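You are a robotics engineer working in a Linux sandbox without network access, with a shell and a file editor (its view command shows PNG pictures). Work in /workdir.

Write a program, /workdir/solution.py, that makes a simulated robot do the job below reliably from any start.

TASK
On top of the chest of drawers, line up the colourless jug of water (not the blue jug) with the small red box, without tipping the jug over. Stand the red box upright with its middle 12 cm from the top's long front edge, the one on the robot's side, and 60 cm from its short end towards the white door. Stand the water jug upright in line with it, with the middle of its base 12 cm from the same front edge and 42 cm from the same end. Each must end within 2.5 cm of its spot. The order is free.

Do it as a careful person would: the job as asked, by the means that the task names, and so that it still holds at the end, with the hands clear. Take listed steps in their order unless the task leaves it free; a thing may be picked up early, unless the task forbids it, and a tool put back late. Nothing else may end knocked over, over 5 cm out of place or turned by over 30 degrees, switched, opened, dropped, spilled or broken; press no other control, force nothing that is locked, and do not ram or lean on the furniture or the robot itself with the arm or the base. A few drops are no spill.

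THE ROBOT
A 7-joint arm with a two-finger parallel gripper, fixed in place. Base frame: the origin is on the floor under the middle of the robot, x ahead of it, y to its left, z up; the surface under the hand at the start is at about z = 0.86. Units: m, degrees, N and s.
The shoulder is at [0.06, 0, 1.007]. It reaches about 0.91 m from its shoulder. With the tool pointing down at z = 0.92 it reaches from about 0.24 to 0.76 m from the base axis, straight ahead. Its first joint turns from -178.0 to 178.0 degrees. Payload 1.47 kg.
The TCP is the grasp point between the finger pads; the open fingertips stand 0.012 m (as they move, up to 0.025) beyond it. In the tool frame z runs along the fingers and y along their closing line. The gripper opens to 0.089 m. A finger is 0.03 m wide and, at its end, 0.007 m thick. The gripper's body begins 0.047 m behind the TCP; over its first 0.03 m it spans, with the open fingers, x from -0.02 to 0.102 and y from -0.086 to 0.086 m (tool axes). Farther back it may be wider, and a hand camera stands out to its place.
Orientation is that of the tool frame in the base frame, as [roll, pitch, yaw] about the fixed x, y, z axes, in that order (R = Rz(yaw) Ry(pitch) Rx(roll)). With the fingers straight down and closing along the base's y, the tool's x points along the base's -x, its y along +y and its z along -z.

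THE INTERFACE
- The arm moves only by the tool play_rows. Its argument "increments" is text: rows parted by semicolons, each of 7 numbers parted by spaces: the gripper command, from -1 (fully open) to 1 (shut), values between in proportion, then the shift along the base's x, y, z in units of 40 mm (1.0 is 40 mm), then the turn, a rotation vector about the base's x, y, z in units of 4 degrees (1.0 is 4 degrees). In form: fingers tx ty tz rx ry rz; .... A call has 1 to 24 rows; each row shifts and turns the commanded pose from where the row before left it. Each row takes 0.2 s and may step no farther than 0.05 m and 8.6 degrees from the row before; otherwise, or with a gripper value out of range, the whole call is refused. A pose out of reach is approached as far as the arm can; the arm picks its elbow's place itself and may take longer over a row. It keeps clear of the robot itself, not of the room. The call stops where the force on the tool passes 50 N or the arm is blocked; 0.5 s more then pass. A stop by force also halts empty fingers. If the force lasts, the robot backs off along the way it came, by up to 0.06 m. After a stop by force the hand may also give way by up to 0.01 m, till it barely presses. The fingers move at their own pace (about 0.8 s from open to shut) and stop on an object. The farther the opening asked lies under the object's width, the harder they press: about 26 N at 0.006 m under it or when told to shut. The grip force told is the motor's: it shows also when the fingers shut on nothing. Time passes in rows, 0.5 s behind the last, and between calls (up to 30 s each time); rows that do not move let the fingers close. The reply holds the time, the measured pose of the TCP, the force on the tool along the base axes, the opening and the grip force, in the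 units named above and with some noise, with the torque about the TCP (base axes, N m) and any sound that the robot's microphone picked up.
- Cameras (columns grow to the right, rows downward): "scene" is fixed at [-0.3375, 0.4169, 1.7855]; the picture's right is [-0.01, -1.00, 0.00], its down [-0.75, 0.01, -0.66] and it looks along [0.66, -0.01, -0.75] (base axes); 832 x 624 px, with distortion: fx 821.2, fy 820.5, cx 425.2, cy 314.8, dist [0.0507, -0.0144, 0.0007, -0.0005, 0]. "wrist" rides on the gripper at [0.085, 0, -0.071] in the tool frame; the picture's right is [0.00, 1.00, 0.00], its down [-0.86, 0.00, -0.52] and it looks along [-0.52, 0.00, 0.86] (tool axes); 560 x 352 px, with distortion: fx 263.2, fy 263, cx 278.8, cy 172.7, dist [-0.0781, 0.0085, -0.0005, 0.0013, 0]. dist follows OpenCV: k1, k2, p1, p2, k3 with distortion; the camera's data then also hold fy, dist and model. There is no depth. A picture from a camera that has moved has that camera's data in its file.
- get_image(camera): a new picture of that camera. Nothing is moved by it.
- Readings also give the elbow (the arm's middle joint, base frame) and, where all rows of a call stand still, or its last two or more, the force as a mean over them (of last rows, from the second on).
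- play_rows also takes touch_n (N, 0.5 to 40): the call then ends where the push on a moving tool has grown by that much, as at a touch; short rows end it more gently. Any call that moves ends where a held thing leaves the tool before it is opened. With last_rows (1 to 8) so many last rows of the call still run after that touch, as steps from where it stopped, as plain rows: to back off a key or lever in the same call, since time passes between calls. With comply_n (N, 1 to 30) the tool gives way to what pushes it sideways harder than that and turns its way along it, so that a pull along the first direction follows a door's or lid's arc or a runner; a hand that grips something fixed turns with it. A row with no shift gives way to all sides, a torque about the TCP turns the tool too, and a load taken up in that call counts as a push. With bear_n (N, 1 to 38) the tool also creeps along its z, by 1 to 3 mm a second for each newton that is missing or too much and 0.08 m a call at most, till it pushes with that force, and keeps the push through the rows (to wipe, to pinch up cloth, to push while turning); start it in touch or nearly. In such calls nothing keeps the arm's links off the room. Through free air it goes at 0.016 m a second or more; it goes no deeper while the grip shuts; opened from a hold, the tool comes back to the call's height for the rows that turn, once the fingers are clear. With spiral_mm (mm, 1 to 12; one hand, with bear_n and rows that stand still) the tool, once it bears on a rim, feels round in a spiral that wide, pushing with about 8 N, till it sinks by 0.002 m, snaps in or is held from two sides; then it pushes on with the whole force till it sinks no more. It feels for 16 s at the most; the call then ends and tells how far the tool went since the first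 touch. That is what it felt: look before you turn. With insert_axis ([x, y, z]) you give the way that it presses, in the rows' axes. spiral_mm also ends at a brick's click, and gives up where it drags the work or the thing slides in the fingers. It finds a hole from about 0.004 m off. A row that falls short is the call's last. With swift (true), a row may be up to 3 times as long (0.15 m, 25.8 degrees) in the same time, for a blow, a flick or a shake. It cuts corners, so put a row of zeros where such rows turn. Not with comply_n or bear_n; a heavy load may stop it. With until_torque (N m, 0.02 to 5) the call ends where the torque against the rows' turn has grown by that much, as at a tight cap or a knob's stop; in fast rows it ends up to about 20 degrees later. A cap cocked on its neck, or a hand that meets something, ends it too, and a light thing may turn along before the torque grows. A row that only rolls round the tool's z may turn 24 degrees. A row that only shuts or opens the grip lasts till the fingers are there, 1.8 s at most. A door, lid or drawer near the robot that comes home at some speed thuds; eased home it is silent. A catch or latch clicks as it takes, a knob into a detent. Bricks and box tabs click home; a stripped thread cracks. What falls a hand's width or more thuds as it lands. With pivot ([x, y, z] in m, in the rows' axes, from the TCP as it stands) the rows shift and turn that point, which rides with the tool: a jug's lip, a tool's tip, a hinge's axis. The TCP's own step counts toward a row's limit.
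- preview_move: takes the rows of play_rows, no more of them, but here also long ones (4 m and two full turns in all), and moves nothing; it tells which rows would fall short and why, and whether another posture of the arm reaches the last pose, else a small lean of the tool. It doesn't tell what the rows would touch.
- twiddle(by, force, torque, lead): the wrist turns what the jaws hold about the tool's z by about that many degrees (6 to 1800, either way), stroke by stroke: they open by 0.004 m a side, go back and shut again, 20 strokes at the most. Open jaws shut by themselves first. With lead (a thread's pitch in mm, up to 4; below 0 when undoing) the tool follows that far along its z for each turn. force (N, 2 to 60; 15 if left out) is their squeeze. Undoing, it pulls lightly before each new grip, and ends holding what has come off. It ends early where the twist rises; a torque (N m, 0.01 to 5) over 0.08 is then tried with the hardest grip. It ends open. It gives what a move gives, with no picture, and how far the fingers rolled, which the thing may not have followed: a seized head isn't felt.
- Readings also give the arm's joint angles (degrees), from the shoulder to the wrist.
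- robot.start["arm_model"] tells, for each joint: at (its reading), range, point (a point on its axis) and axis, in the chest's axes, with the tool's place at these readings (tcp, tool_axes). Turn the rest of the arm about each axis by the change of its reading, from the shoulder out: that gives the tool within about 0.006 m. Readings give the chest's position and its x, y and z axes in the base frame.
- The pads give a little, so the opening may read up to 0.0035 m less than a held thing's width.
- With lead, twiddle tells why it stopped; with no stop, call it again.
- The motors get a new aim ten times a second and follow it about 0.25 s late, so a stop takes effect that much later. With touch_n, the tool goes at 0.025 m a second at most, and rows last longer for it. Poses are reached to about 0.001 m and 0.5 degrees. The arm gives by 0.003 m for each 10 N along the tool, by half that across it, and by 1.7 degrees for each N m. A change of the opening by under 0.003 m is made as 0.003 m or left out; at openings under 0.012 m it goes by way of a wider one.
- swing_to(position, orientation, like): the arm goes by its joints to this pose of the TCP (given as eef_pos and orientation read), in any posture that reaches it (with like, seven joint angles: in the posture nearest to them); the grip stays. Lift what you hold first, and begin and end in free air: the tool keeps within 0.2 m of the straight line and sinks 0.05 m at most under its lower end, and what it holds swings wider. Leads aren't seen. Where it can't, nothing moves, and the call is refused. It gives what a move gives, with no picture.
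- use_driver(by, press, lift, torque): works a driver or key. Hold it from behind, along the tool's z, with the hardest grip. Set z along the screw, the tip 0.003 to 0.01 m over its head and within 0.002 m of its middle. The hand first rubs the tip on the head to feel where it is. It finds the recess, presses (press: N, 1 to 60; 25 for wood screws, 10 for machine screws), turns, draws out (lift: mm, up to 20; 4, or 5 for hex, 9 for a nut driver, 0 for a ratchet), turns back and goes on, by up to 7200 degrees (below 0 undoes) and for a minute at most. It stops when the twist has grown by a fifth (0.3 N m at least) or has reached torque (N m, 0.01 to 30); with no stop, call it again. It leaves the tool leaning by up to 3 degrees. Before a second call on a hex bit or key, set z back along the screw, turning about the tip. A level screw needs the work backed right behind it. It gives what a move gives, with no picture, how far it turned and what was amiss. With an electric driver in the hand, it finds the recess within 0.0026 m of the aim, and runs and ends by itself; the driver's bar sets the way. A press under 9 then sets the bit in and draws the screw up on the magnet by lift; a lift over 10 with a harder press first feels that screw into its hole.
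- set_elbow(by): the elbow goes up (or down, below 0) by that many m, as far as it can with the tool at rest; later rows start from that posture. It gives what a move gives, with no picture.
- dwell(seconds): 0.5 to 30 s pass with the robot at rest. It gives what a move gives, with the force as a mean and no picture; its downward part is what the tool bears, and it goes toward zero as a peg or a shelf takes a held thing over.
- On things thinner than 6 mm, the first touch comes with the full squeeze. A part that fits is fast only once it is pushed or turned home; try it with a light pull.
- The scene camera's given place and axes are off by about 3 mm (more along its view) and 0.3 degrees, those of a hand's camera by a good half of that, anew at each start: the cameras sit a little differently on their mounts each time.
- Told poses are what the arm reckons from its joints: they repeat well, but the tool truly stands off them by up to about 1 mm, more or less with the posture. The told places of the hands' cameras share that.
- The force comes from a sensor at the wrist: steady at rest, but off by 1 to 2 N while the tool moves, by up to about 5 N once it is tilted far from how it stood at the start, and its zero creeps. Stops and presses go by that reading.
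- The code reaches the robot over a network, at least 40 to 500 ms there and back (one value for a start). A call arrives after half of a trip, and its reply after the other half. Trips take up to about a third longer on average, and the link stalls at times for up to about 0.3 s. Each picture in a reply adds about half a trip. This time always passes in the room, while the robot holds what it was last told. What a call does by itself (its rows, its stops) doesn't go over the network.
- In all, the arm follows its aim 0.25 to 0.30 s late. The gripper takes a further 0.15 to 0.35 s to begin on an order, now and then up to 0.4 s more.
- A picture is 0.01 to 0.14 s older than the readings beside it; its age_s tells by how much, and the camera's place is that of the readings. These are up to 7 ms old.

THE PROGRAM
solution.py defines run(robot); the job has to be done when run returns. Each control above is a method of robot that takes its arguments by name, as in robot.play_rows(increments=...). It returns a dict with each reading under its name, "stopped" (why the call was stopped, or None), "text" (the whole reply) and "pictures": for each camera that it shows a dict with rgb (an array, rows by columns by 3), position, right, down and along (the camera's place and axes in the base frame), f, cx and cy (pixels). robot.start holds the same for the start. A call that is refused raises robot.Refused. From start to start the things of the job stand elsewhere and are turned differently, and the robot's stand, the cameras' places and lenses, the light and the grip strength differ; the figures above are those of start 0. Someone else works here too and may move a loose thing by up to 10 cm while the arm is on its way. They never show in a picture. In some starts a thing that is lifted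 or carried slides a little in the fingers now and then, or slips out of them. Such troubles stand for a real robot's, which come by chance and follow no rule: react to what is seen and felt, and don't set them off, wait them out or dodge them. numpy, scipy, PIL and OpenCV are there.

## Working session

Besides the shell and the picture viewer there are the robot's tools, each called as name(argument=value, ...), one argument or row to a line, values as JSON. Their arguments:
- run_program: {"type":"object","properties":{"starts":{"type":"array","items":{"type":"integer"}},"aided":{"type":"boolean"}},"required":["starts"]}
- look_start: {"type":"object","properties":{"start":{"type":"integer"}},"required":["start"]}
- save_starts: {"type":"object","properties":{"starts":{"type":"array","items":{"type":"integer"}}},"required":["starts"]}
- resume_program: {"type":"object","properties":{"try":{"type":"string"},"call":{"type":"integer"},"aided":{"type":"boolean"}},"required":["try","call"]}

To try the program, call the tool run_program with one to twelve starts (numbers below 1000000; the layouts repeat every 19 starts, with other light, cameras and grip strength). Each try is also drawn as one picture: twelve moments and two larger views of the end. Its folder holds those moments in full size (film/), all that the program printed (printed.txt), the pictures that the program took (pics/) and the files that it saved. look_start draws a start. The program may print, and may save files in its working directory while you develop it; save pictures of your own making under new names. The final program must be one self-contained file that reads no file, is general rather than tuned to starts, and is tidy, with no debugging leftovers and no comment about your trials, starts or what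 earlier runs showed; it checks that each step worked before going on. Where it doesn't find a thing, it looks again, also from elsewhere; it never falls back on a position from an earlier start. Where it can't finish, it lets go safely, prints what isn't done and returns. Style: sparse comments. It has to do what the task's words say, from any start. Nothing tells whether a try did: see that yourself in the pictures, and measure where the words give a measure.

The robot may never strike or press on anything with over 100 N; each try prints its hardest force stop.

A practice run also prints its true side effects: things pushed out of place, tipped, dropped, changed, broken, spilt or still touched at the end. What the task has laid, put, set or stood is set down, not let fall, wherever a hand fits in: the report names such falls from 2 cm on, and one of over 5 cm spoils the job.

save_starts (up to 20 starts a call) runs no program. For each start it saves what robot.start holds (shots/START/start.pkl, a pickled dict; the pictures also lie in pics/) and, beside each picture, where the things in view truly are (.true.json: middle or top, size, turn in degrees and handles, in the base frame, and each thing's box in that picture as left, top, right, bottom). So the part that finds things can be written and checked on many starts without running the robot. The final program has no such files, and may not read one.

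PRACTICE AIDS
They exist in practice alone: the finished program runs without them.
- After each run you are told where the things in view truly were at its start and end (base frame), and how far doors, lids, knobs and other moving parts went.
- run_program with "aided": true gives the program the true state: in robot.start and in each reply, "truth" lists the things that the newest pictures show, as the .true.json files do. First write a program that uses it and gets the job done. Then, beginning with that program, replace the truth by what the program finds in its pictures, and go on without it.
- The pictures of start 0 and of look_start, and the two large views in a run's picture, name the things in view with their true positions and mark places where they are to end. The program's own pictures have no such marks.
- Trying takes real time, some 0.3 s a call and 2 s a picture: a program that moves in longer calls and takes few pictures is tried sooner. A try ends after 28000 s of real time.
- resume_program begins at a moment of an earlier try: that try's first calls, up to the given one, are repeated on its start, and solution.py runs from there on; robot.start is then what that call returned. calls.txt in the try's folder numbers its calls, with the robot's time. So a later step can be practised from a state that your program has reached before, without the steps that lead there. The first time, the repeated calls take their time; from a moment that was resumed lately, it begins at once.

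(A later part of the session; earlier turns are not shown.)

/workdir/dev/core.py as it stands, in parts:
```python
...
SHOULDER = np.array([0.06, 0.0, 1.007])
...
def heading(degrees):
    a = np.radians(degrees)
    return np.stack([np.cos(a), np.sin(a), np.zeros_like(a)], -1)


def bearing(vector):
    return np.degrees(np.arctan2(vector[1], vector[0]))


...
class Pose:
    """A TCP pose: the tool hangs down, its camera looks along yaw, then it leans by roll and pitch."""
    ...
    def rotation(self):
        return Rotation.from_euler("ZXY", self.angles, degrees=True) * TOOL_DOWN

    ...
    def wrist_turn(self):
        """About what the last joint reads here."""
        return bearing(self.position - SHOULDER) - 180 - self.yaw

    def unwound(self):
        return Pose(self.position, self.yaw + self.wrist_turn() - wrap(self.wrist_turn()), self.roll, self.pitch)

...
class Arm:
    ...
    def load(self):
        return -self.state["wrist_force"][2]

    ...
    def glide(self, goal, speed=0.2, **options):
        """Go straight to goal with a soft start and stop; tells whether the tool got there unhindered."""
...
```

```bash
cd /workdir/dev; cp good_v1.py ../solution.py; cat tracer.py; cat tr.sh; cat summ.py; cat common.py; cat t_reach.py; ls ../runs | tail -30; ls ../runs/017_start5005; cat ../runs/017_start5005/printed.txt; cat ../runs/017_start5005/calls.txt | cut -c1-200
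```

```text
import pickle as _pk
_run = run
np.set_printoptions(precision=4, suppress=True, linewidth=200)


def run(robot):
    T = {}
    log = open('trace.txt', 'w')
    pics = []

    def say(*a):
        print(*a, file=log, flush=True)

    def truth(r):
        for t in r.get('truth') or []:
            if t['name'] in ('water jug', 'red ring box', 'jug of bath detergent', 'red ring box lid'):
                k = (t['centre'], t.get('yaw', t.get('now')), t.get('tilt'))
                if T.get(t['name'], {}).get('k') != k and (t['name'] != 'red ring box lid' or abs(t['now']) > 1):
                    say('      TRUE', t['name'], *k)
                t['k'] = k
            T[t['name']] = t

    class P:
        Refused = robot.Refused
        start = robot.start
        n = 0

        def __getattr__(s, name):
            def f(**kw):
                r = getattr(robot, name)(**kw)
                P.n += 1
                if 'eef_pos' in r:
                    say(P.n, name[:4], r['t'], r['eef_pos'], r['orientation'], 'F', r['wrist_force'], 'T', r['ft_torque'], 'w', r['gripper_width'], r['finger_force'], 'j', r['joint angles'][2], r['joint angles'][6], r['stopped'] or '', [l for l in r['text'].split('\n') if 'sound' in l or 'heard' in l] or '')
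                else:
                    say(P.n, name, kw.get('camera'))
                truth(r)
                return r
            return f

    def wrapm(cls, name, after):
        old = getattr(cls, '_' + name, None) or getattr(cls, name)
        setattr(cls, '_' + name, old)

        def new(self, *a, **k):
            r = old(self, *a, **k)
            after(self, r, *a, **k)
            return r
        setattr(cls, name, new)

    def pic(arm, r, camera, pictures=None):
        pics.append(dict(n=P.n, camera=camera, state={k: v for k, v in arm.state.items() if k not in ('pictures', 'truth')}, origin=r.origin, truth=dict(T)))
        _pk.dump(pics, open('pics.pkl', 'wb'))
    wrapm(Arm, 'picture', pic)
    wrapm(Job, 'note', lambda s, r, *a, **k: say('   seen', {n: (t.base, round(float(t.turn), 1), t.turn_seen) for n, t in r.items()}))
    wrapm(Job, 'measure_top', lambda s, r: say('   TOP', s.top.corner, s.top.facing))
    wrapm(Job, 'choose_grasp', lambda s, r, n, g: say('   grasp', n, r))
    wrapm(Job, 'route', lambda s, r, n, *a: say('   route', len(r)))
    wrapm(Job, 'offset_in_hand', lambda s, r, n, e: say('   inhand', n, r, 'exp', e, D.get('share') if n == JUG else ''))
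    D = {}
    G = globals()
    _fr = G.setdefault('_fit_rim', G['fit_rim'])

    def fr(*a, **k):
        r = _fr(*a, **k)
        D['share'] = round(r[1], 2)
        return r
    G['fit_rim'] = fr
    truth(robot.start)
    _run(P())
cut -c1-190 /workdir/runs/$1/trace.txt | grep -v "^[0-9]* get_image" | sed 's/T \[[^]]*\] //; s/np.float64//g; s/array//g; s/: the force on.*//'
from common import *
import sys,re
runs=sorted(sum([glob.glob('../runs/'+a+'*') for a in sys.argv[1:]],[]))
for run in runs:
    n=int(run.split('start')[1]);T0=load(n%19)[1];o=np.array(T0['stock chest top']['top'])-.46*U-.15*V
    L=open(run+'/trace.txt').read().split('\n')
    tl=[l for l in L if 'TOP' in l][0].replace('[',' ').replace(']',' ').split()[1:];d=np.array(tl[:3],float)-o
    E=pickle.load(open(run+'/pics.pkl','rb'));T=E[-1]['truth'];s=''
    if T:
        b=np.array(T['red ring box']['centre'])-o;j=jugbase(T['water jug'])-o
        s='box %5.1f %5.1f jug %5.1f %5.1f'%(b@U*1e3-600,b@V*1e3-120,j@U*1e3-420,j@V*1e3-120)
        s+=' maxtilt %d'%max(int(l.split()[-1]) for l in L if 'TRUE water' in l)
    j7=[float(re.search(r' j (\S+) (\S+)',l).group(2)) for l in L if ' play ' in l];j3=[float(re.search(r' j (\S+) (\S+)',l).group(1)) for l in L if ' play ' in l]
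    print(run[8:],'t',E[-1]['state']['t'],'top du %.1f dv %.1f dz %.1f dyaw %.2f'%(d@U*1e3,d@V*1e3,d[2]*1e3,float(tl[3])-45),s,'j7 %.0f j3 %.0f'%(max(np.abs(j7)),max(np.abs(j3))),'grasps',sum('grasp' in l for l in L),[l for l in open(run+'/printed.txt').read().split('\n') if l and not l.startswith('Done')])
import pickle,cv2,numpy as np,json
def load(i):
    d=pickle.load(open(f'/workdir/shots/{i}/start.pkl','rb'))
    T={}
    for c in ('scene','wrist'):
        for t in json.load(open(f'/workdir/shots/{i}/pics/000_{c}.true.json'))['things']: T[t['name']]=t
    return d,T
def proj(p,P):
    P=np.asarray(P,float)
    q=(P-np.asarray(p['position']))@np.array([p['right'],p['down'],p['along']]).T
    z=np.maximum(q[...,2],1e-6);x=q[...,0]/z;y=q[...,1]/z
    k1,k2,p1,p2,k3=p['dist'];r=x*x+y*y;s=1+r*(k1+r*(k2+r*k3))
    u=(x*s+2*p1*x*y+p2*(r+2*x*x))*p['f']+p['cx'];v=(y*s+p1*(r+2*y*y)+2*p2*x*y)*p['fy']+p['cy']
    bad=(r>3)|(q[...,2]<0.01)
    return np.stack([np.where(bad,-1e3,u),np.where(bad,-1e3,v)],-1)
U=np.array([-1,1,0])/2**.5;V=np.array([1,1,0])/2**.5
def pics(d,M):
    R=M.Rotation.from_euler('xyz',d['orientation'],degrees=True);p=np.array(d['eef_pos'])
    return [M.Picture(d['pictures']['scene'],M.arm_corners(p,R,np.array(d['elbow']))),M.Picture(d['pictures']['wrist'],M.finger_corners(p,R,d['gripper_width']))]
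import os
ids=sorted(int(x) for x in os.listdir('/workdir/shots'))
def truetop(T,M): return M.Top(np.array(T['stock chest top']['top'])-.46*U-.15*V,45.)
def jugbase(j):
    y=np.radians(j['yaw']);c=np.array(j['centre'])-.0215*np.array([np.cos(y),np.sin(y),0]);c[2]=j['foot_top_z'][0];return c
np.set_printoptions(precision=4,suppress=True,linewidth=160)
import glob
def runpics(run,M,cam='wrist'):
    "yield (entry, Picture, rgb)"
    E=pickle.load(open(f'{run}/pics.pkl','rb'))
    fs={}
    for f in sorted(glob.glob(f'{run}/pics/*.json')):
        if f.endswith('true.json'): continue
        d=json.load(open(f));fs.setdefault(tuple(np.round(d['position'],4)),[]).append((f,d))
    for e in E:
        c=fs[tuple(np.round(e['origin'],4))];f,d=c.pop(0) if len(c)>1 else c[0]
        if cam and e['camera']!=cam: continue
        d=dict(d);d['rgb']=cv2.imread(f[:-5]+'.png')[:,:,::-1];s=e['state'];e['file']=f[:-5]+'.png'
        R=M.Rotation.from_euler('xyz',s['orientation'],degrees=True);p=np.array(s['eef_pos'])
        yield e,M.Picture(d,M.finger_corners(p,R,s['gripper_width']) if e['camera']=='wrist' else M.arm_corners(p,R,np.array(s['elbow']))),d['rgb']
from common import *
import core as M,sys
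from types import SimpleNamespace as NS
rng=np.random.default_rng(0)
for name,key in ((M.BOX,'red ring box'),(M.JUG,'water jug')):
  tot=0;bad=0;pit={}
  for n in range(19):
    d,T=load(n);top=truetop(T,M)
    job=M.Job(NS(start=d));job.top=top
    f=[]
    for a in range(0,360,30):
      for r in (0.06,0.10):
        b=np.array(T['red ring box']['centre']);b[2]=.86
        job.things={M.BOX:M.Thing(b,T['red ring box']['yaw']+180,True),M.JUG:M.Thing(jugbase(T['water jug']),-55.,True)}
        if 'jug of bath detergent' in T: job.things[M.BLUE]=M.Thing(jugbase(T['jug of bath detergent']),-45.,True)
        if name==M.JUG: job.things[M.BOX].base=job.spot(M.BOX)
        t=job.things[name];t.base=t.base+r*M.heading(float(a));t.turn+=rng.uniform(-10,10)
        u,v,_=top.local(t.base)
        m=0.03 if name==M.BOX else 0.05
        if not(m<u<.92-m and m<v<.42-m) or any(M.gap(t.base,o.base)<0.12 for k,o in job.things.items() if k!=name): continue
        tot+=1
        try:
            g=job.choose_grasp(name,job.spot(name));job.route(name,g,job.spot(name));pit[g.pitch,g.roll]=pit.get((g.pitch,g.roll),0)+1
        except M.Trouble as e:
            bad+=1;f.append((round(float(u),2),round(float(v),2),round(M.gap(t.base,M.SHOULDER),3),str(e)[:12]))
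    if f: print(name,n,f)
  print(name,bad,'of',tot,pit)
012_start107
012_start108
012_start109
013_start0
013_start2
013_start3
013_start4
013_start6
013_start7
014_start10
014_start16
014_start7
014_start9
015_start16
015_start7
015_start9
016_start0
016_start12
017_start5000
017_start5001
017_start5002
017_start5003
017_start5004
017_start5005
017_start5006
017_start5007
017_start5008
017_start5009
018_start5002
018_start5005
calls.txt
film
film.png
pics
printed.txt
solution.py
Not done: the box and the jug are not known to be lined up (the arm fell short).
1 2.9 s play_rows
2 3.0 s get_image
3 5.4 s play_rows
4 5.5 s get_image
5 7.5 s play_rows
```

```bash
cd /workdir/dev; python3 - <<'E'
import pickle,glob,numpy as np
for s in list(range(19))+list(range(100,180)):
    try: d=pickle.load(open(f'/workdir/shots/{s}/start.pkl','rb'))
    except Exception as e: print(s,e); continue
    if s<19 or s<119: print(s, s%19, np.round(d['eef_pos'],3), d['orientation'], d['joint angles'], np.round(d['elbow'],3))
print(d['arm_model'])
print(d.keys())
E
```

```text
0 0 [0.474 0.246 1.144] [-180.0, 0.0, 180.0] [17.1, 2.9, 14.2, 84.5, -0.7, 92.6, -148.7] [0.119 0.032 1.297]
1 1 [0.457 0.073 1.149] [180.0, 0.0, -180.0] [99.1, -38.3, -57.3, 97.7, -32.3, 103.1, -139.7] [ 0.129 -0.15   1.255]
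2 2 [0.34  0.158 1.143] [-179.9, 0.1, 180.0] [65.1, -31.8, -23.6, 113.9, -12.4, 95.6, -136.4] [ 0.031 -0.112  1.281]
3 3 [-0.028  0.462  1.159] [179.8, 0.0, 180.0] [96.9, 1.2, 4.0, 83.9, -0.1, 94.7, -79.2] [0.049 0.058 1.299]
4 4 [0.313 0.35  1.176] [-180.0, 0.0, 179.9] [53.5, -5.2, 0.6, 88.0, 0.0, 97.2, -125.8] [0.075 0.021 1.304]
5 5 [0.468 0.258 1.126] [179.9, 0.1, 179.8] [23.1, 2.1, 9.4, 88.4, -0.3, 89.4, -147.3] [0.114 0.032 1.298]
6 6 [-0.051  0.416  1.188] [-180.0, 0.0, 180.0] [104.0, -4.5, 0.9, 85.1, 0.1, 99.3, -75.1] [0.052 0.028 1.303]
7 7 [0.466 0.26  1.162] [180.0, 0.0, -180.0] [18.4, 4.4, 15.2, 79.6, -1.2, 96.1, -146.6] [0.125 0.036 1.295]
8 8 [0.382 0.088 1.096] [180.0, 0.0, 180.0] [74.3, -40.4, -39.2, 120.6, -24.2, 92.6, -138.7] [ 0.049 -0.162  1.256]
9 9 [0.406 0.307 1.118] [180.0, 0.0, 180.0] [41.3, -2.3, 0.3, 94.7, 0.0, 87.6, -138.4] [0.09  0.027 1.302]
10 10 [0.154 0.485 1.137] [-180.0, 0.0, 180.0] [78.3, 5.2, 0.8, 82.8, -0.1, 92.0, -100.9] [0.075 0.077 1.294]
11 11 [0.176 0.359 1.116] [180.0, 0.1, -180.0] [70.8, -18.8, 1.1, 111.5, 0.3, 87.3, -108.1] [ 0.044 -0.042  1.301]
12 12 [-0.041  0.436  1.184] [179.9, 0.0, -179.9] [102.4, -1.6, 0.7, 82.8, 0.0, 98.7, -77.0] [0.05  0.043 1.301]
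13 13 [0.202 0.305 1.12 ] [180.0, 0.0, 180.0] [64.3, -26.2, 0.5, 116.9, 0.2, 89.3, -115.2] [ 0.024 -0.074  1.293]
14 14 [0.314 0.34  1.156] [-180.0, 0.0, 179.8] [51.8, -8.0, 1.2, 94.6, 0.1, 93.4, -126.8] [0.066 0.009 1.304]
15 15 [0.214 0.44  1.088] [180.0, 0.0, -179.9] [69.6, -2.4, 1.1, 99.7, 0.1, 82.6, -109.4] [0.073 0.038 1.302]
16 16 [0.382 0.087 1.173] [179.9, 0.1, -179.9] [82.7, -38.1, -40.0, 104.5, -24.2, 105.0, -137.5] [ 0.074 -0.152  1.262]
17 17 [0.475 0.244 1.14 ] [-180.0, 0.0, 180.0] [21.5, 2.6, 9.4, 85.5, -0.4, 91.9, -149.1] [0.117 0.032 1.297]
18 18 [0.375 0.38  1.091] [180.0, 0.0, -180.0] [50.0, 3.2, 0.4, 92.8, 0.0, 84.0, -129.6] [0.104 0.053 1.297]
100 5 [0.005 0.38  1.188] [-180.0, 0.0, 180.0] [98.1, -13.6, 0.2, 94.5, 0.0, 99.1, -81.8] [ 0.062 -0.018  1.304]
101 6 [0.114 0.512 1.111] [-179.9, 0.0, 179.9] [83.7, 8.5, 0.4, 83.1, -0.1, 88.5, -95.8] [0.07  0.095 1.289]
102 7 [0.121 0.391 1.085] [-179.9, 0.0, 180.0] [80.5, -15.9, 0.5, 113.9, 0.1, 82.0, -99.0] [ 0.055 -0.029  1.303]
103 8 [0.317 0.337 1.143] [-180.0, 0.0, 180.0] [52.4, -8.8, 0.3, 97.5, 0.0, 91.2, -127.4] [0.064 0.006 1.305]
104 9 [0.374 0.115 1.107] [180.0, 0.1, -180.0] [73.5, -36.9, -35.9, 118.8, -20.8, 92.3, -137.5] [ 0.049 -0.145  1.267]
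105 10 [0.418 0.26  1.114] [-180.0, 0.0, 179.9] [37.5, -6.2, -1.4, 99.6, -0.2, 86.7, -143.8] [0.077 0.011 1.304]
106 11 [0.41  0.236 1.171] [-180.0, 0.0, 180.0] [33.9, -7.5, 0.0, 91.3, 0.0, 96.2, -146.0] [0.072 0.008 1.304]
107 12 [0.402 0.229 1.177] [-179.8, 0.0, -180.0] [10.6, -9.7, 20.2, 91.9, 3.2, 97.3, -149.1] [0.056 0.018 1.304]
108 13 [0.146 0.358 1.117] [180.0, 0.0, -180.0] [75.8, -20.3, 0.6, 112.7, 0.2, 87.7, -103.6] [ 0.047 -0.051  1.3  ]
109 14 [-0.08   0.425  1.107] [-180.0, 0.0, 179.9] [107.3, -5.5, 0.9, 100.1, 0.1, 85.5, -71.7] [0.052 0.023 1.304]
110 15 [0.468 0.258 1.143] [179.9, -0.1, 180.0] [23.3, 3.1, 9.3, 84.3, -0.4, 92.7, -147.4] [0.119 0.035 1.297]
111 16 [0.042 0.387 1.178] [180.0, 0.0, -180.0] [92.0, -13.8, 0.5, 96.5, 0.1, 97.3, -87.5] [ 0.06  -0.019  1.304]
112 17 [0.028 0.479 1.145] [-179.9, 0.0, 179.8] [93.6, 2.7, 0.2, 84.4, 0.0, 92.9, -86.0] [0.056 0.066 1.297]
113 18 [0.288 0.14  1.184] [180.0, 0.0, 180.0] [59.5, -37.1, -15.4, 111.5, -9.5, 104.3, -135.3] [ 0.003 -0.125  1.271]
114 0 [-0.016  0.485  1.11 ] [180.0, 0.0, 179.9] [97.7, 3.3, 1.3, 89.5, -0.1, 87.2, -80.9] [0.05  0.069 1.296]
115 1 [0.339 0.315 1.187] [180.0, 0.0, -180.0] [47.6, -6.6, 0.8, 87.8, 0.1, 98.8, -131.7] [0.072 0.014 1.304]
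116 2 [-0.046  0.487  1.095] [180.0, 0.0, 180.0] [101.2, 4.2, 1.2, 90.9, -0.1, 84.9, -77.6] [0.045 0.072 1.295]
117 3 [0.289 0.258 1.184] [180.0, -0.1, -180.0] [47.7, -21.0, 0.5, 101.8, 0.2, 99.3, -131.8] [ 0.022 -0.041  1.299]
118 4 [0.097 0.361 1.101] [179.9, -0.1, 179.7] [82.2, -22.1, 1.5, 116.7, 0.6, 85.2, -96.2] [ 0.05  -0.061  1.298]
{'at': [94.65, 1.66, 0.4, 93.76, -0.07, 84.58, -84.98], 'range': [[-175.0, 175.0], [-116.0, 118.0], [-175.0, 175.0], [-3.0, 181.0], [-175.0, 175.0], [-95.0, 178.0], [-175.0, 175.0]], 'point': [[0.06, 0.0, 0.0], [0.06, 0.0, 0.0], [0.0593, 0.0084, 0.2929], [0.0547, 0.0607, 0.2914], [0.0241, 0.4076, 0.3362], [0.0241, 0.4076, 0.3362], [0.0175, 0.4834, 0.2392]], 'axis': [[0.0, 0.0, 1.0], [-0.9967, -0.0811, 0.0], [-0.0023, 0.0288, 0.9996], [-0.9961, -0.088, 0.0002], [-0.0876, 0.9917, -0.0944], [-0.9961, -0.0881, -0.0011], [0.0011, 0.0002, -1.0]], 'slides': [False, False, False, False, False, False, False], 'tcp': [0.0176, 0.4834, 0.0894], 'tool_axes': [[-1.0, -0.0005, -0.0011], [-0.0005, 1.0, 0.0002], [0.0011, 0.0002, -1.0]]}
dict_keys(['stopped', 'text', 't', 'eef_pos', 'orientation', 'wrist_force', 'ft_torque', 'gripper_width', 'finger_force', 'joint angles', 'elbow', 'chest position', 'chest axes', 'pictures', 'arm_model'])
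```

```bash
cd /workdir/dev; python3 - <<'E'
from common import *
rows=[]
for s in ids:
    d,T=load(s)
    j=d['joint angles'];p=np.array(d['eef_pos'])
    rows.append((abs(j[2]),s,np.round(p,3),j,np.round(d['elbow'],3)))
for r in sorted(rows,key=lambda r:-r[0])[:24]: print(*r[1:])
P=np.array([r[2] for r in rows]);print(P.min(0),P.max(0))
E
sh tr.sh 018_start5005 | head -30; cat ../runs/018_start5005/printed.txt
```

```text
169 [0.454 0.092 1.143] [100.4, -37.9, -57.5, 98.9, -31.4, 101.6, -137.6] [ 0.132 -0.147  1.256]
1 [0.457 0.073 1.149] [99.1, -38.3, -57.3, 97.7, -32.3, 103.1, -139.7] [ 0.129 -0.15   1.255]
172 [0.392 0.018 1.108] [-81.9, -57.2, 45.3, 116.1, 38.7, 107.0, 139.9] [0.065 0.229 1.197]
175 [0.382 0.085 1.088] [75.4, -41.9, -40.3, 122.1, -25.6, 92.0, -137.9] [ 0.051 -0.169  1.252]
16 [0.382 0.087 1.173] [82.7, -38.1, -40.0, 104.5, -24.2, 105.0, -137.5] [ 0.074 -0.152  1.262]
8 [0.382 0.088 1.096] [74.3, -40.4, -39.2, 120.6, -24.2, 92.6, -138.7] [ 0.049 -0.162  1.256]
131 [0.389 0.044 1.134] [69.7, -39.6, -38.8, 113.3, -23.9, 98.6, -145.8] [ 0.037 -0.157  1.259]
153 [0.39  0.036 1.162] [68.6, -37.0, -38.0, 107.3, -22.3, 102.4, -148.3] [ 0.038 -0.145  1.266]
152 [0.41  0.18  1.106] [72.2, -20.8, -36.2, 110.4, -12.0, 86.6, -141.4] [ 0.07  -0.071  1.296]
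142 [0.38  0.094 1.126] [71.4, -36.6, -36.0, 115.2, -20.6, 95.4, -140.9] [ 0.044 -0.143  1.268]
104 [0.374 0.115 1.107] [73.5, -36.9, -35.9, 118.8, -20.8, 92.3, -137.5] [ 0.049 -0.145  1.267]
165 [0.388 0.052 1.186] [66.8, -32.7, -35.8, 102.3, -19.0, 104.4, -149.4] [ 0.04  -0.125  1.277]
173 [0.375 0.112 1.131] [71.0, -34.6, -34.1, 114.2, -18.6, 95.3, -139.8] [ 0.045 -0.133  1.273]
127 [0.367 0.135 1.089] [65.8, -33.4, -30.1, 122.4, -16.0, 87.3, -139.4] [ 0.033 -0.123  1.277]
154 [0.41  0.195 1.16 ] [65.4, -14.5, -29.8, 97.8, -7.1, 94.8, -144.2] [ 0.072 -0.037  1.302]
163 [0.366 0.141 1.103] [66.6, -32.6, -29.6, 119.7, -15.4, 89.3, -138.8] [ 0.036 -0.12   1.278]
176 [0.366 0.14  1.088] [65.7, -33.0, -29.6, 122.5, -15.6, 87.1, -139.0] [ 0.034 -0.121  1.278]
139 [0.337 0.115 1.168] [70.9, -37.4, -28.4, 110.9, -17.1, 102.6, -136.0] [ 0.037 -0.142  1.268]
155 [0.355 0.163 1.099] [62.2, -30.5, -24.1, 120.5, -12.0, 87.7, -138.5] [ 0.029 -0.105  1.284]
2 [0.34  0.158 1.143] [65.1, -31.8, -23.6, 113.9, -12.4, 95.6, -136.4] [ 0.031 -0.112  1.281]
178 [0.34  0.169 1.083] [59.0, -32.0, -20.3, 125.1, -10.6, 85.3, -137.5] [ 0.017 -0.107  1.282]
107 [0.402 0.229 1.177] [10.6, -9.7, 20.2, 91.9, 3.2, 97.3, -149.1] [0.056 0.018 1.304]
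136 [0.296 0.122 1.189] [61.7, -38.1, -18.4, 110.4, -11.7, 105.9, -136.4] [ 0.007 -0.133  1.268]
145 [0.434 0.207 1.122] [47.1, -9.3, -16.1, 101.0, -2.6, 87.9, -148.7] [ 0.072 -0.008  1.304]
[-0.094  0.018  1.083] [0.475 0.512 1.189]
      TRUE red ring box [0.161, 0.548, 0.873] -109.0 0
      TRUE water jug [0.504, 0.138, 0.928] -55.0 0
      TRUE jug of bath detergent [0.704, 0.237, 0.928] -45.0 0
1 play 2.9 [0.5583, 0.1771, 1.1403] [180.0, -0.1, 135.0] F [0.0, 0.2, 0.2] w 0.0888 0.1 j -100.7 -96.3  
3 play 5.4 [0.3887, 0.3462, 1.1901] [-179.9, -9.8, 134.9] F [0.3, -0.3, -0.4] w 0.0888 0.1 j -91.8 -74.5  
5 play 7.6 [0.2521, 0.4822, 1.1807] [179.5, -18.2, 135.1] F [0.1, -0.2, 0.1] w 0.0888 0.1 j -90.6 -54.4  
Not done: the box and the jug are not known to be lined up (the arm fell short).
```

```bash
cd /workdir/dev; ls ../runs | tr '\n' ' '; python3 summ.py 009 010 011 012 2>&1 | cut -c1-170; for r in $(ls ../runs | grep -E "start(1|169|172|16|153|131|8)$"); do echo $r; grep " play " ../runs/$r/trace.txt | sed -E 's/.* j (\S+) (\S+).*/\1/' | head -30 | tr '\n' ' '; echo; done
```

```text
002_start15 003_start10 008_start0 008_start15 008_start7 009_start1 009_start2 009_start3 009_start4 009_start5 009_start6 009_start7 009_start8 010_start11 010_start12 010_start13 010_start14 010_start16 010_start17 010_start18 010_start9 011_start121 011_start131 011_start153 011_start159 011_start169 011_start172 012_start100 012_start101 012_start102 012_start103 012_start104 012_start105 012_start106 012_start107 012_start108 012_start109 013_start0 013_start2 013_start3 013_start4 013_start6 013_start7 014_start10 014_start16 014_start7 014_start9 015_start16 015_start7 015_start9 016_start0 016_start12 017_start5000 017_start5001 017_start5002 017_start5003 017_start5004 017_start5005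 017_start5006 017_start5007 017_start5008 017_start5009 018_start5002 018_start5005 009_start1 t 86.8 top du 4.0 dv -6.5 dz -1.0 dyaw -0.09 box   5.7  -5.4 jug   4.6  -3.0 maxtilt 0 j7 136 j3 90 grasps 2 []
009_start2 t 85.6 top du 0.8 dv -3.3 dz -2.7 dyaw -0.17 box   2.1  -3.2 jug   1.6  -0.9 maxtilt 0 j7 120 j3 38 grasps 2 []
009_start3 t 93.5 top du 1.4 dv -4.1 dz -0.3 dyaw -0.07 box   2.1  -4.6 jug   2.6  -4.5 maxtilt 1 j7 123 j3 45 grasps 2 []
009_start4 t 77.4 top du 2.3 dv -5.6 dz -0.4 dyaw -0.05 box   2.1  -3.2 jug   4.0  -2.7 maxtilt 0 j7 119 j3 32 grasps 2 []
009_start5 t 75.9 top du 2.9 dv -4.4 dz 3.0 dyaw -0.18 box   3.5  -3.2 jug   3.9  -2.3 maxtilt 0 j7 116 j3 40 grasps 2 []
009_start6 t 99.7 top du 1.9 dv -3.9 dz -1.6 dyaw -0.06 box   3.5  -3.2 jug   2.4  -2.0 maxtilt 0 j7 133 j3 64 grasps 3 []
009_start7 t 72.6 top du 2.5 dv -6.6 dz -1.6 dyaw -0.06 box   4.2  -5.4 jug   3.8  -6.2 maxtilt 1 j7 106 j3 30 grasps 2 []
009_start8 t 83.2 top du 1.0 dv -2.5 dz -2.2 dyaw -0.00 box   2.8   0.3 jug   3.3  -2.4 maxtilt 1 j7 125 j3 73 grasps 2 ['Moving the red box: the red box has slid in the 
010_start11 t 84.1 top du 3.8 dv -6.6 dz 4.3 dyaw -0.18 box   2.8  -5.4 jug   1.9  -2.4 maxtilt 0 j7 112 j3 34 grasps 2 []
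010_start12 t 70.7 top du 2.1 dv -2.5 dz -0.4 dyaw 0.01 box   2.8  -2.5 jug   3.8  -0.5 maxtilt 1 j7 121 j3 54 grasps 2 []
010_start13 t 166.2 top du 5.0 dv -6.9 dz 0.3 dyaw -0.04 box   2.1  -7.5 jug   4.1  -5.6 maxtilt 1 j7 119 j3 32 grasps 5 ['Moving the red box: the red box has slid in the
010_start14 t 114.3 top du 3.0 dv -5.6 dz 0.8 dyaw -0.22 box   3.5  -3.2 jug   3.9  -2.3 maxtilt 1 j7 111 j3 23 grasps 4 ['Moving the red box: the red box has slid in the
010_start16 t 81.0 top du 5.6 dv -2.6 dz 8.1 dyaw 0.16 box   2.8  -1.1 jug   0.5  -1.3 maxtilt 0 j7 159 j3 113 grasps 3 []
010_start17 t 98.6 top du 1.9 dv -3.9 dz -2.3 dyaw -0.01 box   4.2  -3.9 jug   3.8  -3.4 maxtilt 1 j7 129 j3 42 grasps 2 []
010_start18 t 80.6 top du 3.3 dv -5.2 dz -1.9 dyaw -0.04 box   3.5  -0.4 jug   4.1  -3.4 maxtilt 1 j7 123 j3 28 grasps 2 ['Moving the red box: the red box has slid in the
010_start9 t 70.4 top du 6.3 dv -4.3 dz 6.2 dyaw -0.04 box   4.2  -1.1 jug   4.8  -2.7 maxtilt 1 j7 112 j3 18 grasps 2 []
011_start121 t 76.2 top du 4.6 dv -5.7 dz 1.0 dyaw -0.06 box   7.1  -3.9 jug   4.0  -4.1 maxtilt 1 j7 117 j3 45 grasps 2 ['Moving the red box: the red box has slid in the
011_start131 t 88.6 top du 1.0 dv -3.7 dz 0.1 dyaw -0.15 box   5.0  -6.1 jug  -1.1  -3.0 maxtilt 0 j7 132 j3 57 grasps 2 ['Moving the red box: the red box has slid in the
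011_start153 t 161.7 top du 6.7 dv -3.1 dz 4.1 dyaw -0.00 box   5.0   1.0 jug   3.3  -3.1 maxtilt 4 j7 131 j3 52 grasps 7 ["Moving the water jug: stopped in row 4: the fo
011_start159 t 91.6 top du -1.4 dv -7.2 dz -0.1 dyaw 0.02 box   0.7  -6.1 jug   1.6  -4.8 maxtilt 0 j7 119 j3 50 grasps 3 []
011_start169 t 102.8 top du 8.3 dv -0.9 dz 4.9 dyaw 0.00 box   4.2  -1.1 jug   8.3  -3.4 maxtilt 1 j7 110 j3 117 grasps 2 []
011_start172 t 107.8 top du 1.6 dv -2.5 dz -2.7 dyaw -0.02 box   2.1  -3.2 jug   3.2  -1.6 maxtilt 0 j7 118 j3 137 grasps 3 []
012_start100 t 106.0 top du -0.4 dv -2.1 dz 0.7 dyaw 0.03 box   1.4  -1.1 jug   0.2  -0.9 maxtilt 1 j7 110 j3 47 grasps 3 ['Moving the red box: it is no longer where it w
012_start101 t 92.7 top du 1.7 dv -3.3 dz 1.7 dyaw -0.04 box   4.2  -3.9 jug   3.1  -1.3 maxtilt 0 j7 126 j3 34 grasps 3 ['Moving the red box: it is no longer where it wa
012_start102 t 71.3 top du 0.8 dv -6.3 dz -1.2 dyaw -0.07 box   2.1  -3.2 jug   1.0  -2.0 maxtilt 0 j7 115 j3 30 grasps 2 []
012_start103 t 84.1 top du 3.6 dv -2.6 dz 3.4 dyaw -0.11 box   4.2  -2.5 jug   3.3  -0.6 maxtilt 0 j7 117 j3 28 grasps 2 []
012_start104 t 74.9 top du 1.4 dv -3.0 dz 0.6 dyaw -0.14 box   0.7  -1.8 jug   1.7   0.2 maxtilt 0 j7 121 j3 53 grasps 2 []
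012_start105 t 74.6 top du 0.1 dv -4.6 dz -1.5 dyaw -0.16 box   2.1  -1.8 jug   1.0  -3.4 maxtilt 1 j7 110 j3 14 grasps 2 []
012_start106 t 117.2 top du 3.6 dv -4.0 dz -0.5 dyaw -0.07 box   2.1  -1.8 jug   4.0   0.1 maxtilt 0 j7 110 j3 21 grasps 3 ["Moving the water jug: stopped in row 14: the 
012_start107 t 101.9 top du 2.4 dv -4.0 dz 3.2 dyaw -0.03 box   0.0  -3.9 jug   1.1  -2.3 maxtilt 0 j7 117 j3 55 grasps 3 ['Moving the red box: it is no longer where it w
012_start108 t 87.4 top du 3.4 dv -5.5 dz -0.1 dyaw -0.11 box   2.8  -3.9 jug   4.6  -3.0 maxtilt 0 j7 121 j3 42 grasps 2 []
012_start109 t 97.4 top du 3.9 dv -2.5 dz 2.8 dyaw -0.11 box   2.1  -1.8 jug   6.2  -3.1 maxtilt 1 j7 122 j3 54 grasps 2 []
009_start1
-90.2 -62.5 -51.6 -51.6 -43.1 -43.0 -42.7 -42.4 -42.4 -42.4 -42.6 -44.7 -44.0 -44.0 -38.8 -55.3 -55.2 -46.6 -47.8 -49.1 -52.6 -52.5 -52.5 -51.6 -51.5 -43.6 -43.6 -36.3 -36.4 -31.7 
009_start8
-58.9 -50.6 -43.2 -41.1 -49.6 -48.1 -47.8 -46.2 -46.3 -46.2 -46.7 -53.2 -53.1 -53.1 -52.5 -71.5 -71.5 -59.9 -61.5 -62.0 -67.4 -67.3 -67.2 -65.8 -65.8 -60.6 -60.6 -57.0 -57.0 -56.0 
010_start16
-60.3 -59.1 -49.7 -54.2 -43.0 -42.9 -42.9 -42.3 -42.3 -42.3 -42.4 -46.7 -45.5 -45.5 -48.3 -69.3 -69.3 -102.7 -103.1 -104.9 -103.0 -102.7 -97.0 -97.2 -97.1 -100.5 -100.4 -106.7 -106.5 -109.4 
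011_start131
-56.6 -37.2 -27.6 -16.6 -13.6 -17.6 -17.4 -16.0 -16.0 -16.0 -15.9 -17.2 -18.9 -18.8 -18.8 -15.8 -56.8 -56.8 -57.0 -56.8 -56.6 -56.5 -56.5 -56.5 -56.1 -56.1 -46.9 -46.9 -34.8 -34.8 
011_start153
-52.5 -33.6 -18.6 -10.9 -3.9 -8.0 -7.8 -6.7 -6.7 -6.7 -6.4 -7.6 -7.2 -7.2 -4.9 -28.9 -28.8 -28.4 -29.2 -28.5 -28.6 -28.8 -30.6 -30.6 -30.7 -30.0 -30.0 -29.3 -29.3 -29.2 
011_start169
-92.2 -61.8 -52.8 -49.8 -44.5 -43.8 -43.5 -43.1 -43.1 -43.1 -43.3 -45.3 -47.3 -46.5 -46.5 -41.3 -100.4 -101.3 -109.6 -117.2 -101.1 -101.1 -79.0 -78.6 -78.5 -84.9 -84.9 -84.8 -83.1 -83.0 
011_start172
48.2 45.9 45.7 53.5 71.2 70.1 83.8 78.2 83.2 103.3 93.5 91.2 83.1 83.1 83.1 85.9 88.0 85.5 85.5 106.0 118.3 118.4 127.2 125.3 124.5 119.7 119.7 119.6 121.1 121.1 
014_start16
-60.3 -57.6 -49.8 -54.6 -51.3 -48.5 -48.8 -39.3 -41.6 -46.4 -46.7 -34.6 -36.3 -36.1 -34.2 -34.3 -36.7 -30.4 -25.9 -25.3 -25.3 -23.0 -22.8 -22.9 -42.4 -50.5 -44.5 -37.0 -40.8 -34.5 
015_start16
-60.4 -57.9 -53.8 -49.3 -58.5 -52.9 -47.0 -46.4 -46.5 -46.4 -41.3 -45.3 -46.1 -53.3 -43.8 -48.2 -48.0 -45.4 -45.4 -45.6 -37.2 -30.9 -32.0 -32.0 -29.7 -36.8 -52.6 -57.2 -51.9 -48.8 
```

```bash
cd /workdir/dev; cat > exp.py <<'E'


def run(robot):
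    arm = Arm(robot)
    def show(tag):
        s = arm.state
        print(tag, s["t"], s["eef_pos"], s["orientation"], s["joint angles"], s["elbow"], s["stopped"])
    show("start")
    p = arm.pose
    arm.glide(Pose(p.position, -45.0).unwound()); show("turned")
    try:
        arm.state = robot.set_elbow(by=0.2); show("elbow"); print(arm.state["text"])
    except robot.Refused as e:
        print("refused", e)
    for pos, pitch in (((0.558, 0.177, 1.14), 0), ((0.389, 0.346, 1.19), 10), ((0.22, 0.516, 1.18), 20), ((0.2, 0.3, 1.14), 0), ((0.6, 0.2, 1.14), 0)):
        arm.glide(Pose(np.array(pos), -45.0, 0, pitch).unwound()); show("moved")
    p = arm.pose
    s = arm.state
    try:
        arm.state = robot.swing_to(position=s["eef_pos"], orientation=s["orientation"], like=[bearing(p.position - SHOULDER), 0, 0, 90, 0, 90, p.wrist_turn()]); show("swung"); print(arm.state["text"])
    except robot.Refused as e:
        print("refused", e)
E
cat core.py exp.py > ../solution.py
```

```text
(no output)
```

run_program(
  starts=[5005,172,16],
  aided=true,
)

```text
start 5005: the program ran to its end; ended at 18 s after 8 calls; force stops 0; side effects: none; picture: runs/019_start5005/film.png
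truly, at the start (base frame, m): red ring box middle [0.161, 0.548, 0.873], turned -109.0 degrees; stock chest top top [0.332, 0.403, 0.86], turned 45.0 degrees; water jug middle [0.504, 0.138, 0.928], turned -55.0 degrees; jug of bath detergent middle [0.704, 0.237, 0.928], turned -45.0 degrees; wire drawer middle [0.538, 0.194, 0.78], slid to 0.0 (shut 0.0, open 0.26)
truly, at the end (base frame, m): stock chest top top [0.332, 0.403, 0.86], turned 45.0 degrees; water jug middle [0.504, 0.138, 0.928], turned -55.0 degrees; jug of bath detergent middle [0.704, 0.237, 0.928], turned -45.0 degrees
truly, parts that move: wire drawer slides from 0 (shut) to 260 (open) mm: 0 at the start, 0 to 0 on the way, 0 at the end; red ring box lid turns from 0 (shut) to 100 (open) degrees: -0 at the start, -0 to -0 on the way, -0 at the end
start 0.0 [0.455, 0.0852, 1.1739] [-180.0, 0.0, 180.0] [107.5, -40.5, -57.4, 91.5, -35.4, 109.2, -135.6] [0.1531, -0.1481, 1.2479] None
turned 2.4 [0.4548, 0.0858, 1.1742] [-179.8, 0.0, 135.0] [97.3, -31.1, -57.8, 92.5, -26.8, 103.9, -98.2] [0.12, -0.1209, 1.2722] None
elbow 3.6 [0.4548, 0.0851, 1.1738] [-179.9, 0.0, 135.1] [73.6, -18.3, -48.1, 93.8, -13.8, 98.5, -110.2] [0.0809, -0.0681, 1.2959] None
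t: 3.6
eef_pos: [0.4548, 0.0851, 1.1738]
orientation: [-179.9, 0.0, 135.1]
wrist_force: [0.2, 0.0, 0.4]
ft_torque: [0.01, 0.02, 0.0]
gripper_width: 0.0888
finger_force: 0.0
joint angles: [73.6, -18.3, -48.1, 93.8, -13.8, 98.5, -110.2]
elbow: [0.0809, -0.0681, 1.2959]
out of reach, approached as far as the arm can: row 1
chest position: [0.0001, 0.0, 1.007]
chest axes: [[1.0, 0.0, 0.0], [0.0, 1.0, 0.0], [0.0, 0.0, 1.0]]
moved 5.5 [0.5584, 0.1769, 1.1405] [-179.9, 0.0, 135.1] [61.9, 20.7, -57.4, 71.0, 17.4, 97.3, -126.5] [0.1599, 0.0941, 1.2711] None
moved 8.0 [0.3884, 0.3469, 1.1897] [179.9, -9.8, 134.7] [82.4, 7.4, -46.4, 73.9, 15.4, 102.0, -95.5] [0.1071, 0.0679, 1.2931] None
moved 10.2 [0.2195, 0.5164, 1.1803] [179.8, -20.3, 135.1] [98.2, 11.5, -40.6, 74.1, 27.1, 91.7, -74.5] [0.08, 0.101, 1.286] None
moved 12.5 [0.2007, 0.2996, 1.1401] [-179.9, 0.1, 134.9] [103.1, -30.6, -26.0, 113.1, -13.0, 94.9, -55.6] [0.1067, -0.0998, 1.2831] None
moved 15.8 [0.6, 0.1996, 1.1395] [-179.9, 0.0, 135.1] [49.8, 36.0, -59.2, 50.8, 31.7, 106.1, -129.2] [0.22, 0.119, 1.2282] None
swung 18.0 [0.6, 0.1995, 1.1392] [-179.8, -0.3, 135.0] [19.7, 27.0, 0.9, 51.9, -0.2, 101.4, -114.6] [0.229, 0.061, 1.244] None
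t: 18.0
eef_pos: [0.6, 0.1995, 1.1392]
orientation: [-179.8, -0.3, 135.0]
wrist_force: [0.1, -0.2, 0.4]
ft_torque: [0.03, 0.01, 0.0]
gripper_width: 0.0888
finger_force: 0.1
joint angles: [19.7, 27.0, 0.9, 51.9, -0.2, 101.4, -114.6]
elbow: [0.229, 0.061, 1.244]
chest position: [0.0001, 0.0, 1.007]
chest axes: [[1.0, 0.0, 0.0], [0.0, 1.0, 0.0], [0.0, 0.0, 1.0]]

start 172: the program ran to its end; ended at 28 s after 10 calls; force stops 0; side effects: none; picture: runs/019_start172/film.png
truly, at the start (base frame, m): red ring box middle [0.146, 0.513, 0.873], turned -154.0 degrees; stock chest top top [0.297, 0.368, 0.86], turned 45.0 degrees; water jug middle [0.46, 0.14, 0.928], turned -55.0 degrees; jug of bath detergent middle [0.662, 0.195, 0.928], turned -45.0 degrees; wire drawer middle [0.502, 0.159, 0.78], slid to 0.0 (shut 0.0, open 0.26)
truly, at the end (base frame, m): stock chest top top [0.297, 0.368, 0.86], turned 45.0 degrees; water jug middle [0.46, 0.14, 0.928], turned -55.0 degrees; jug of bath detergent middle [0.662, 0.195, 0.928], turned -45.0 degrees
truly, parts that move: wire drawer slides from 0 (shut) to 260 (open) mm: 0 at the start, 0 to 0 on the way, 0 at the end; red ring box lid turns from 0 (shut) to 100 (open) degrees: -0 at the start, -0 to -0 on the way, -0 at the end; signets drawer slides from 0 (shut) to 260 (open) mm: 0 at the start, 0 to 0 on the way, 0 at the end
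start 0.0 [0.3918, 0.018, 1.1084] [-180.0, 0.1, -180.0] [-81.9, -57.2, 45.3, 116.1, 38.7, 107.0, 139.9] [0.0649, 0.2287, 1.197] None
turned 12.9 [0.3913, 0.0181, 1.1082] [179.9, 0.1, 135.1] [-4.9, -27.9, 5.8, 119.9, 2.7, 87.7, -134.9] [-0.0299, 0.0128, 1.2901] None
elbow 14.0 [0.3916, 0.0179, 1.1081] [179.9, 0.1, 135.0] [-4.9, -27.9, 5.9, 119.9, 2.7, 87.7, -134.8] [-0.0299, 0.0128, 1.2901] None
t: 14.0
eef_pos: [0.3916, 0.0179, 1.1081]
orientation: [179.9, 0.1, 135.0]
wrist_force: [-0.2, 0.1, -0.1]
ft_torque: [-0.01, -0.04, 0.01]
gripper_width: 0.0889
finger_force: 0.0
joint angles: [-4.9, -27.9, 5.9, 119.9, 2.7, 87.7, -134.8]
elbow: [-0.0299, 0.0128, 1.2901]
out of reach, approached as far as the arm can: row 1
chest position: [-0.0002, -0.0001, 1.007]
chest axes: [[1.0, 0.0, 0.0], [0.0, 1.0, 0.0], [0.0, 0.0, 1.0]]
moved 16.3 [0.5581, 0.1774, 1.1396] [-179.8, 0.0, 134.9] [4.6, 13.9, 18.8, 71.7, -4.5, 95.2, -112.4] [0.177, 0.026, 1.279] None
moved 18.9 [0.3878, 0.3458, 1.1904] [179.8, -10.0, 134.8] [15.6, 5.6, 28.1, 74.5, 7.5, 100.5, -89.9] [0.125, 0.044, 1.2941] None
moved 21.2 [0.2204, 0.5168, 1.1802] [-179.6, -19.9, 135.1] [32.0, 12.3, 39.1, 73.5, 10.5, 88.8, -64.7] [0.129, 0.0818, 1.2849] None
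moved 23.6 [0.2005, 0.2995, 1.1395] [179.7, -0.3, 135.1] [24.5, -31.6, 27.1, 113.5, 14.1, 94.7, -85.8] [-0.0531, -0.0251, 1.281] None
moved 26.9 [0.6001, 0.2003, 1.1404] [179.8, 0.1, 135.1] [13.6, 26.8, 11.6, 52.5, -5.3, 100.9, -112.2] [0.2312, 0.052, 1.245] None
swung 28.1 [0.6006, 0.1997, 1.1403] [179.8, 0.1, 135.0] [19.6, 26.5, 1.2, 52.5, -0.6, 100.7, -114.5] [0.227, 0.0609, 1.2461] None
t: 28.1
eef_pos: [0.6006, 0.1997, 1.1403]
orientation: [179.8, 0.1, 135.0]
wrist_force: [0.0, 0.0, 0.0]
ft_torque: [0.0, -0.01, -0.01]
gripper_width: 0.0889
finger_force: 0.0
joint angles: [19.6, 26.5, 1.2, 52.5, -0.6, 100.7, -114.5]
elbow: [0.227, 0.0609, 1.2461]
chest position: [-0.0002, -0.0001, 1.007]
chest axes: [[1.0, 0.0, 0.0], [0.0, 1.0, 0.0], [0.0, 0.0, 1.0]]

start 16: the program ran to its end; ended at 18 s after 8 calls; force stops 0; side effects: none; picture: runs/019_start16/film.png
truly, at the start (base frame, m): red ring box middle [0.159, 0.611, 0.873], turned -141.0 degrees; stock chest top top [0.332, 0.474, 0.86], turned 45.0 degrees; water jug middle [0.511, 0.286, 0.928], turned -55.0 degrees
truly, at the end (base frame, m): red ring box middle [0.159, 0.611, 0.873], turned -141.0 degrees; stock chest top top [0.332, 0.474, 0.86], turned 45.0 degrees; water jug middle [0.511, 0.286, 0.928], turned -55.0 degrees; jug of bath detergent middle [0.716, 0.319, 0.928], turned -45.0 degrees
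truly, parts that move: wire drawer slides from 0 (shut) to 260 (open) mm: 0 at the start, 0 to 0 on the way, 0 at the end; signets drawer slides from 0 (shut) to 260 (open) mm: 0 at the start, 0 to 0 on the way, 0 at the end; red ring box lid turns from 0 (shut) to 100 (open) degrees: -0 at the start, -0 to -0 on the way, -0 at the end
start 0.0 [0.3822, 0.0872, 1.1731] [179.9, 0.1, -179.9] [82.7, -38.1, -40.0, 104.5, -24.2, 105.0, -137.5] [0.074, -0.152, 1.2619] None
turned 2.4 [0.3822, 0.0873, 1.1732] [-180.0, 0.1, 135.2] [68.9, -32.2, -34.2, 105.2, -17.9, 101.7, -99.9] [0.0452, -0.1221, 1.2778] None
elbow 3.7 [0.3822, 0.0872, 1.1729] [-180.0, 0.1, 134.9] [43.1, -26.0, -19.1, 105.9, -8.4, 98.6, -110.3] [0.0112, -0.0699, 1.2921] None
t: 3.7
eef_pos: [0.3822, 0.0872, 1.1729]
orientation: [-180.0, 0.1, 134.9]
wrist_force: [0.3, 0.6, 0.0]
ft_torque: [-0.09, 0.04, -0.01]
gripper_width: 0.0887
finger_force: 0.1
joint angles: [43.1, -26.0, -19.1, 105.9, -8.4, 98.6, -110.3]
elbow: [0.0112, -0.0699, 1.2921]
out of reach, approached as far as the arm can: row 1
chest position: [-0.0001, -0.0, 1.0071]
chest axes: [[1.0, 0.0, 0.0], [0.0, 1.0, 0.0], [0.0, 0.0, 1.0]]
moved 6.2 [0.5584, 0.1779, 1.1399] [-180.0, -0.3, 135.0] [39.1, 14.5, -24.7, 71.5, 6.2, 95.4, -119.3] [0.1671, 0.058, 1.279] None
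moved 8.6 [0.3879, 0.3459, 1.1905] [179.9, -9.7, 134.9] [52.4, 5.3, -12.3, 74.0, 11.1, 101.3, -92.7] [0.117, 0.0552, 1.294] None
moved 10.9 [0.2195, 0.5162, 1.1798] [-179.8, -20.1, 135.1] [63.9, 9.5, 0.4, 74.0, 18.9, 89.8, -69.8] [0.1042, 0.09, 1.2871] None
moved 13.2 [0.2009, 0.2992, 1.1407] [179.9, -0.2, 135.1] [67.3, -26.6, -1.9, 113.7, -0.7, 92.7, -69.5] [0.029, -0.078, 1.292] None
moved 16.4 [0.6007, 0.2007, 1.1394] [-179.9, 0.0, 135.1] [37.8, 29.4, -31.1, 51.5, 15.0, 102.4, -121.9] [0.2211, 0.0911, 1.2401] None
swung 17.9 [0.6007, 0.1998, 1.1393] [-179.8, 0.0, 135.0] [20.0, 27.2, 0.5, 51.6, -0.4, 101.5, -114.6] [0.2292, 0.0622, 1.244] None
t: 17.9
eef_pos: [0.6007, 0.1998, 1.1393]
orientation: [-179.8, 0.0, 135.0]
wrist_force: [0.0, 0.6, 0.1]
ft_torque: [-0.1, 0.0, -0.01]
gripper_width: 0.0887
finger_force: 0.0
joint angles: [20.0, 27.2, 0.5, 51.6, -0.4, 101.5, -114.6]
elbow: [0.2292, 0.0622, 1.244]
chest position: [-0.0002, -0.0, 1.0071]
chest axes: [[1.0, 0.0, 0.0001], [0.0, 1.0, 0.0], [-0.0001, 0.0, 1.0]]
```

```bash
cd /workdir/dev; cp good_v1.py ../solution.py; cat > t_swing.py <<'E'
from common import *
from scipy.spatial.transform import Rotation as R
from scipy.optimize import least_squares
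import core as M
d,_=load(0);A=d['arm_model'];C=np.array(d['chest position'])
def fk(j):
    p=np.array(A['tcp']);Q=np.array(A['tool_axes']).T
    for k in range(6,-1,-1):
        r=R.from_rotvec(np.array(A['axis'][k])/np.linalg.norm(A['axis'][k])*np.radians(j[k]-A['at'][k]));c=np.array(A['point'][k])
        p=c+r.apply(p-c);Q=r.as_matrix()@Q
    return p+C,R.from_matrix(Q)
def ik(pose,j3,guess):
    def f(x):
        j=np.insert(x,2,j3);p,r=fk(j)
        return np.append((p-pose.position)*10,(r*pose.rotation.inv()).as_rotvec())
    s=least_squares(f,np.delete(guess,2));return np.insert(s.x,2,j3),s.cost
def sway(a,b):
    P=np.array([fk(a+(b-a)*t)[0] for t in np.linspace(0,1,21)])
    tilt=max(np.degrees(np.arccos(-fk(a+(b-a)*t)[1].apply([0,0,1])[2])) for t in np.linspace(0,1,21))
    D=P-np.linspace(P[0],P[-1],21)
    return 'xy %.3f dz %.3f..%.3f tilt %.0f'%(np.hypot(*D[:,:2].T).max(),D[:,2].min(),D[:,2].max(),tilt)
if __name__=='__main__':
  print(fk(np.array([107.5, -40.5, -57.4, 91.5, -35.4, 109.2, -135.6]))[0])
  for r in (0.25,0.33,0.42,0.5,0.58,0.65):
    pose=M.Pose(M.SHOULDER+r*M.heading(45.)+[0,0,0.053],-45.)
    nat,c=ik(pose,0.,np.array([45,0,0,90,0,90,-90.]))
    for sign in (1,-1):
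      for j3 in (30,45,60,90,120):
        a,c=ik(pose,j3,np.array([45-j3*0.8,30*sign,j3,nat[3],0,90,-90.]))
        if c<1e-6 and np.sign(a[1])==sign: print(r,j3,np.round(a),sway(a,nat))
  for a in ([107.5,-40.5,-57.4,91.5,-35.4,109.2,-135.6],[-81.9,-57.2,45.3,116.1,38.7,107.0,139.9],[97.3,-31.1,-57.8,92.5,-26.8,103.9,-98.2]):
    a=np.array(a);p,_=fk(a);b,c=ik(M.Pose(p,-45.),0.,np.array([10,0,0,90,0,90,-120.]));print(np.round(b),sway(a,b))
E
python3 t_swing.py
```

```text
[0.455  0.0852 1.174 ]
0.25 30 [  -7.  -57.   30.  137.   25.   95. -122.] xy 0.012 dz 0.000..0.014 tilt 1
0.33 30 [   4.  -35.   30.  128.   17.   83. -107.] xy 0.004 dz 0.000..0.009 tilt 1
0.33 45 [ -24.  -50.   45.  126.   33.   93. -124.] xy 0.019 dz 0.000..0.034 tilt 4
0.42 120 [-60.  29. 120. 113. -25.  83. -68.] xy 0.018 dz -0.116..0.000 tilt 18
0.42 30 [ 11. -14.  30. 114.   7.  78. -96.] xy 0.001 dz 0.000..0.004 tilt 0
0.42 45 [  -7.  -17.   45.  114.   12.   79. -101.] xy 0.003 dz 0.000..0.012 tilt nan
0.42 60 [ -56.  -60.   60.  109.   51.  104. -134.] xy 0.060 dz 0.000..0.115 tilt 12
0.5 30 [ 16.   5.  30.  97.  -2.  79. -88.] xy 0.000 dz -0.001..0.000 tilt 0
0.5 45 [  2.   6.  45.  97.  -4.  79. -87.] xy 0.000 dz -0.004..0.000 tilt 0
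0.5 60 [-11.   8.  60.  97.  -7.  79. -85.] xy 0.001 dz -0.009..0.000 tilt 1
0.5 90 [-28.  27.  90.  96. -27.  85. -70.] xy 0.014 dz -0.064..0.000 tilt 9
0.5 60 [ -78.  -72.   60.   91.   69.  118. -134.] xy 0.126 dz 0.000..0.224 tilt 23
0.5 120 [-79.  -8. 120.  97.   7.  79. -95.] xy 0.007 dz 0.000..0.043 tilt 5
0.58 30 [ 23.  24.  30.  74. -12.  86. -83.] xy 0.001 dz -0.006..0.000 tilt nan
0.58 45 [ 13.  27.  45.  73. -19.  87. -79.] xy 0.003 dz -0.015..0.000 tilt nan
0.58 60 [  5.  33.  60.  73. -28.  90. -74.] xy 0.009 dz -0.030..0.000 tilt 4
0.58 90 [ -2.  52.  90.  70. -53. 102. -62.] xy 0.044 dz -0.079..0.000 tilt 12
0.58 45 [-103.  -83.   45.   68.  102.  134. -124.] xy 0.236 dz 0.000..0.369 tilt nan
0.58 120 [ -95.  -33.  120.   73.   28.   90. -106.] xy 0.077 dz 0.000..0.233 tilt 24
0.65 30 [ 37.  51.  30.  29. -23. 103. -84.] xy 0.002 dz -0.005..0.000 tilt 1
0.65 45 [ 34.  53.  45.  27. -36. 106. -81.] xy 0.006 dz -0.009..0.000 tilt 2
0.65 60 [ 33.  56.  60.  25. -50. 109. -80.] xy 0.014 dz -0.014..0.000 tilt 2
0.65 120 [-123.  -56.  120.   25.   50.  109. -100.] xy 0.288 dz 0.000..0.484 tilt 50
[  12.  -11.    0.   94.    0.   97. -123.] xy 0.048 dz 0.000..0.067 tilt 8
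[   3.  -28.    0.  120.    0.   88. -132.] xy 0.040 dz 0.000..0.051 tilt 6
[  12.  -11.    0.   94.    0.   97. -123.] xy 0.029 dz 0.000..0.046 tilt 6/workdir/dev/t_swing.py:19: RuntimeWarning: invalid value encountered in arccos
  tilt=max(np.degrees(np.arccos(-fk(a+(b-a)*t)[1].apply([0,0,1])[2])) for t in np.linspace(0,1,21))
```

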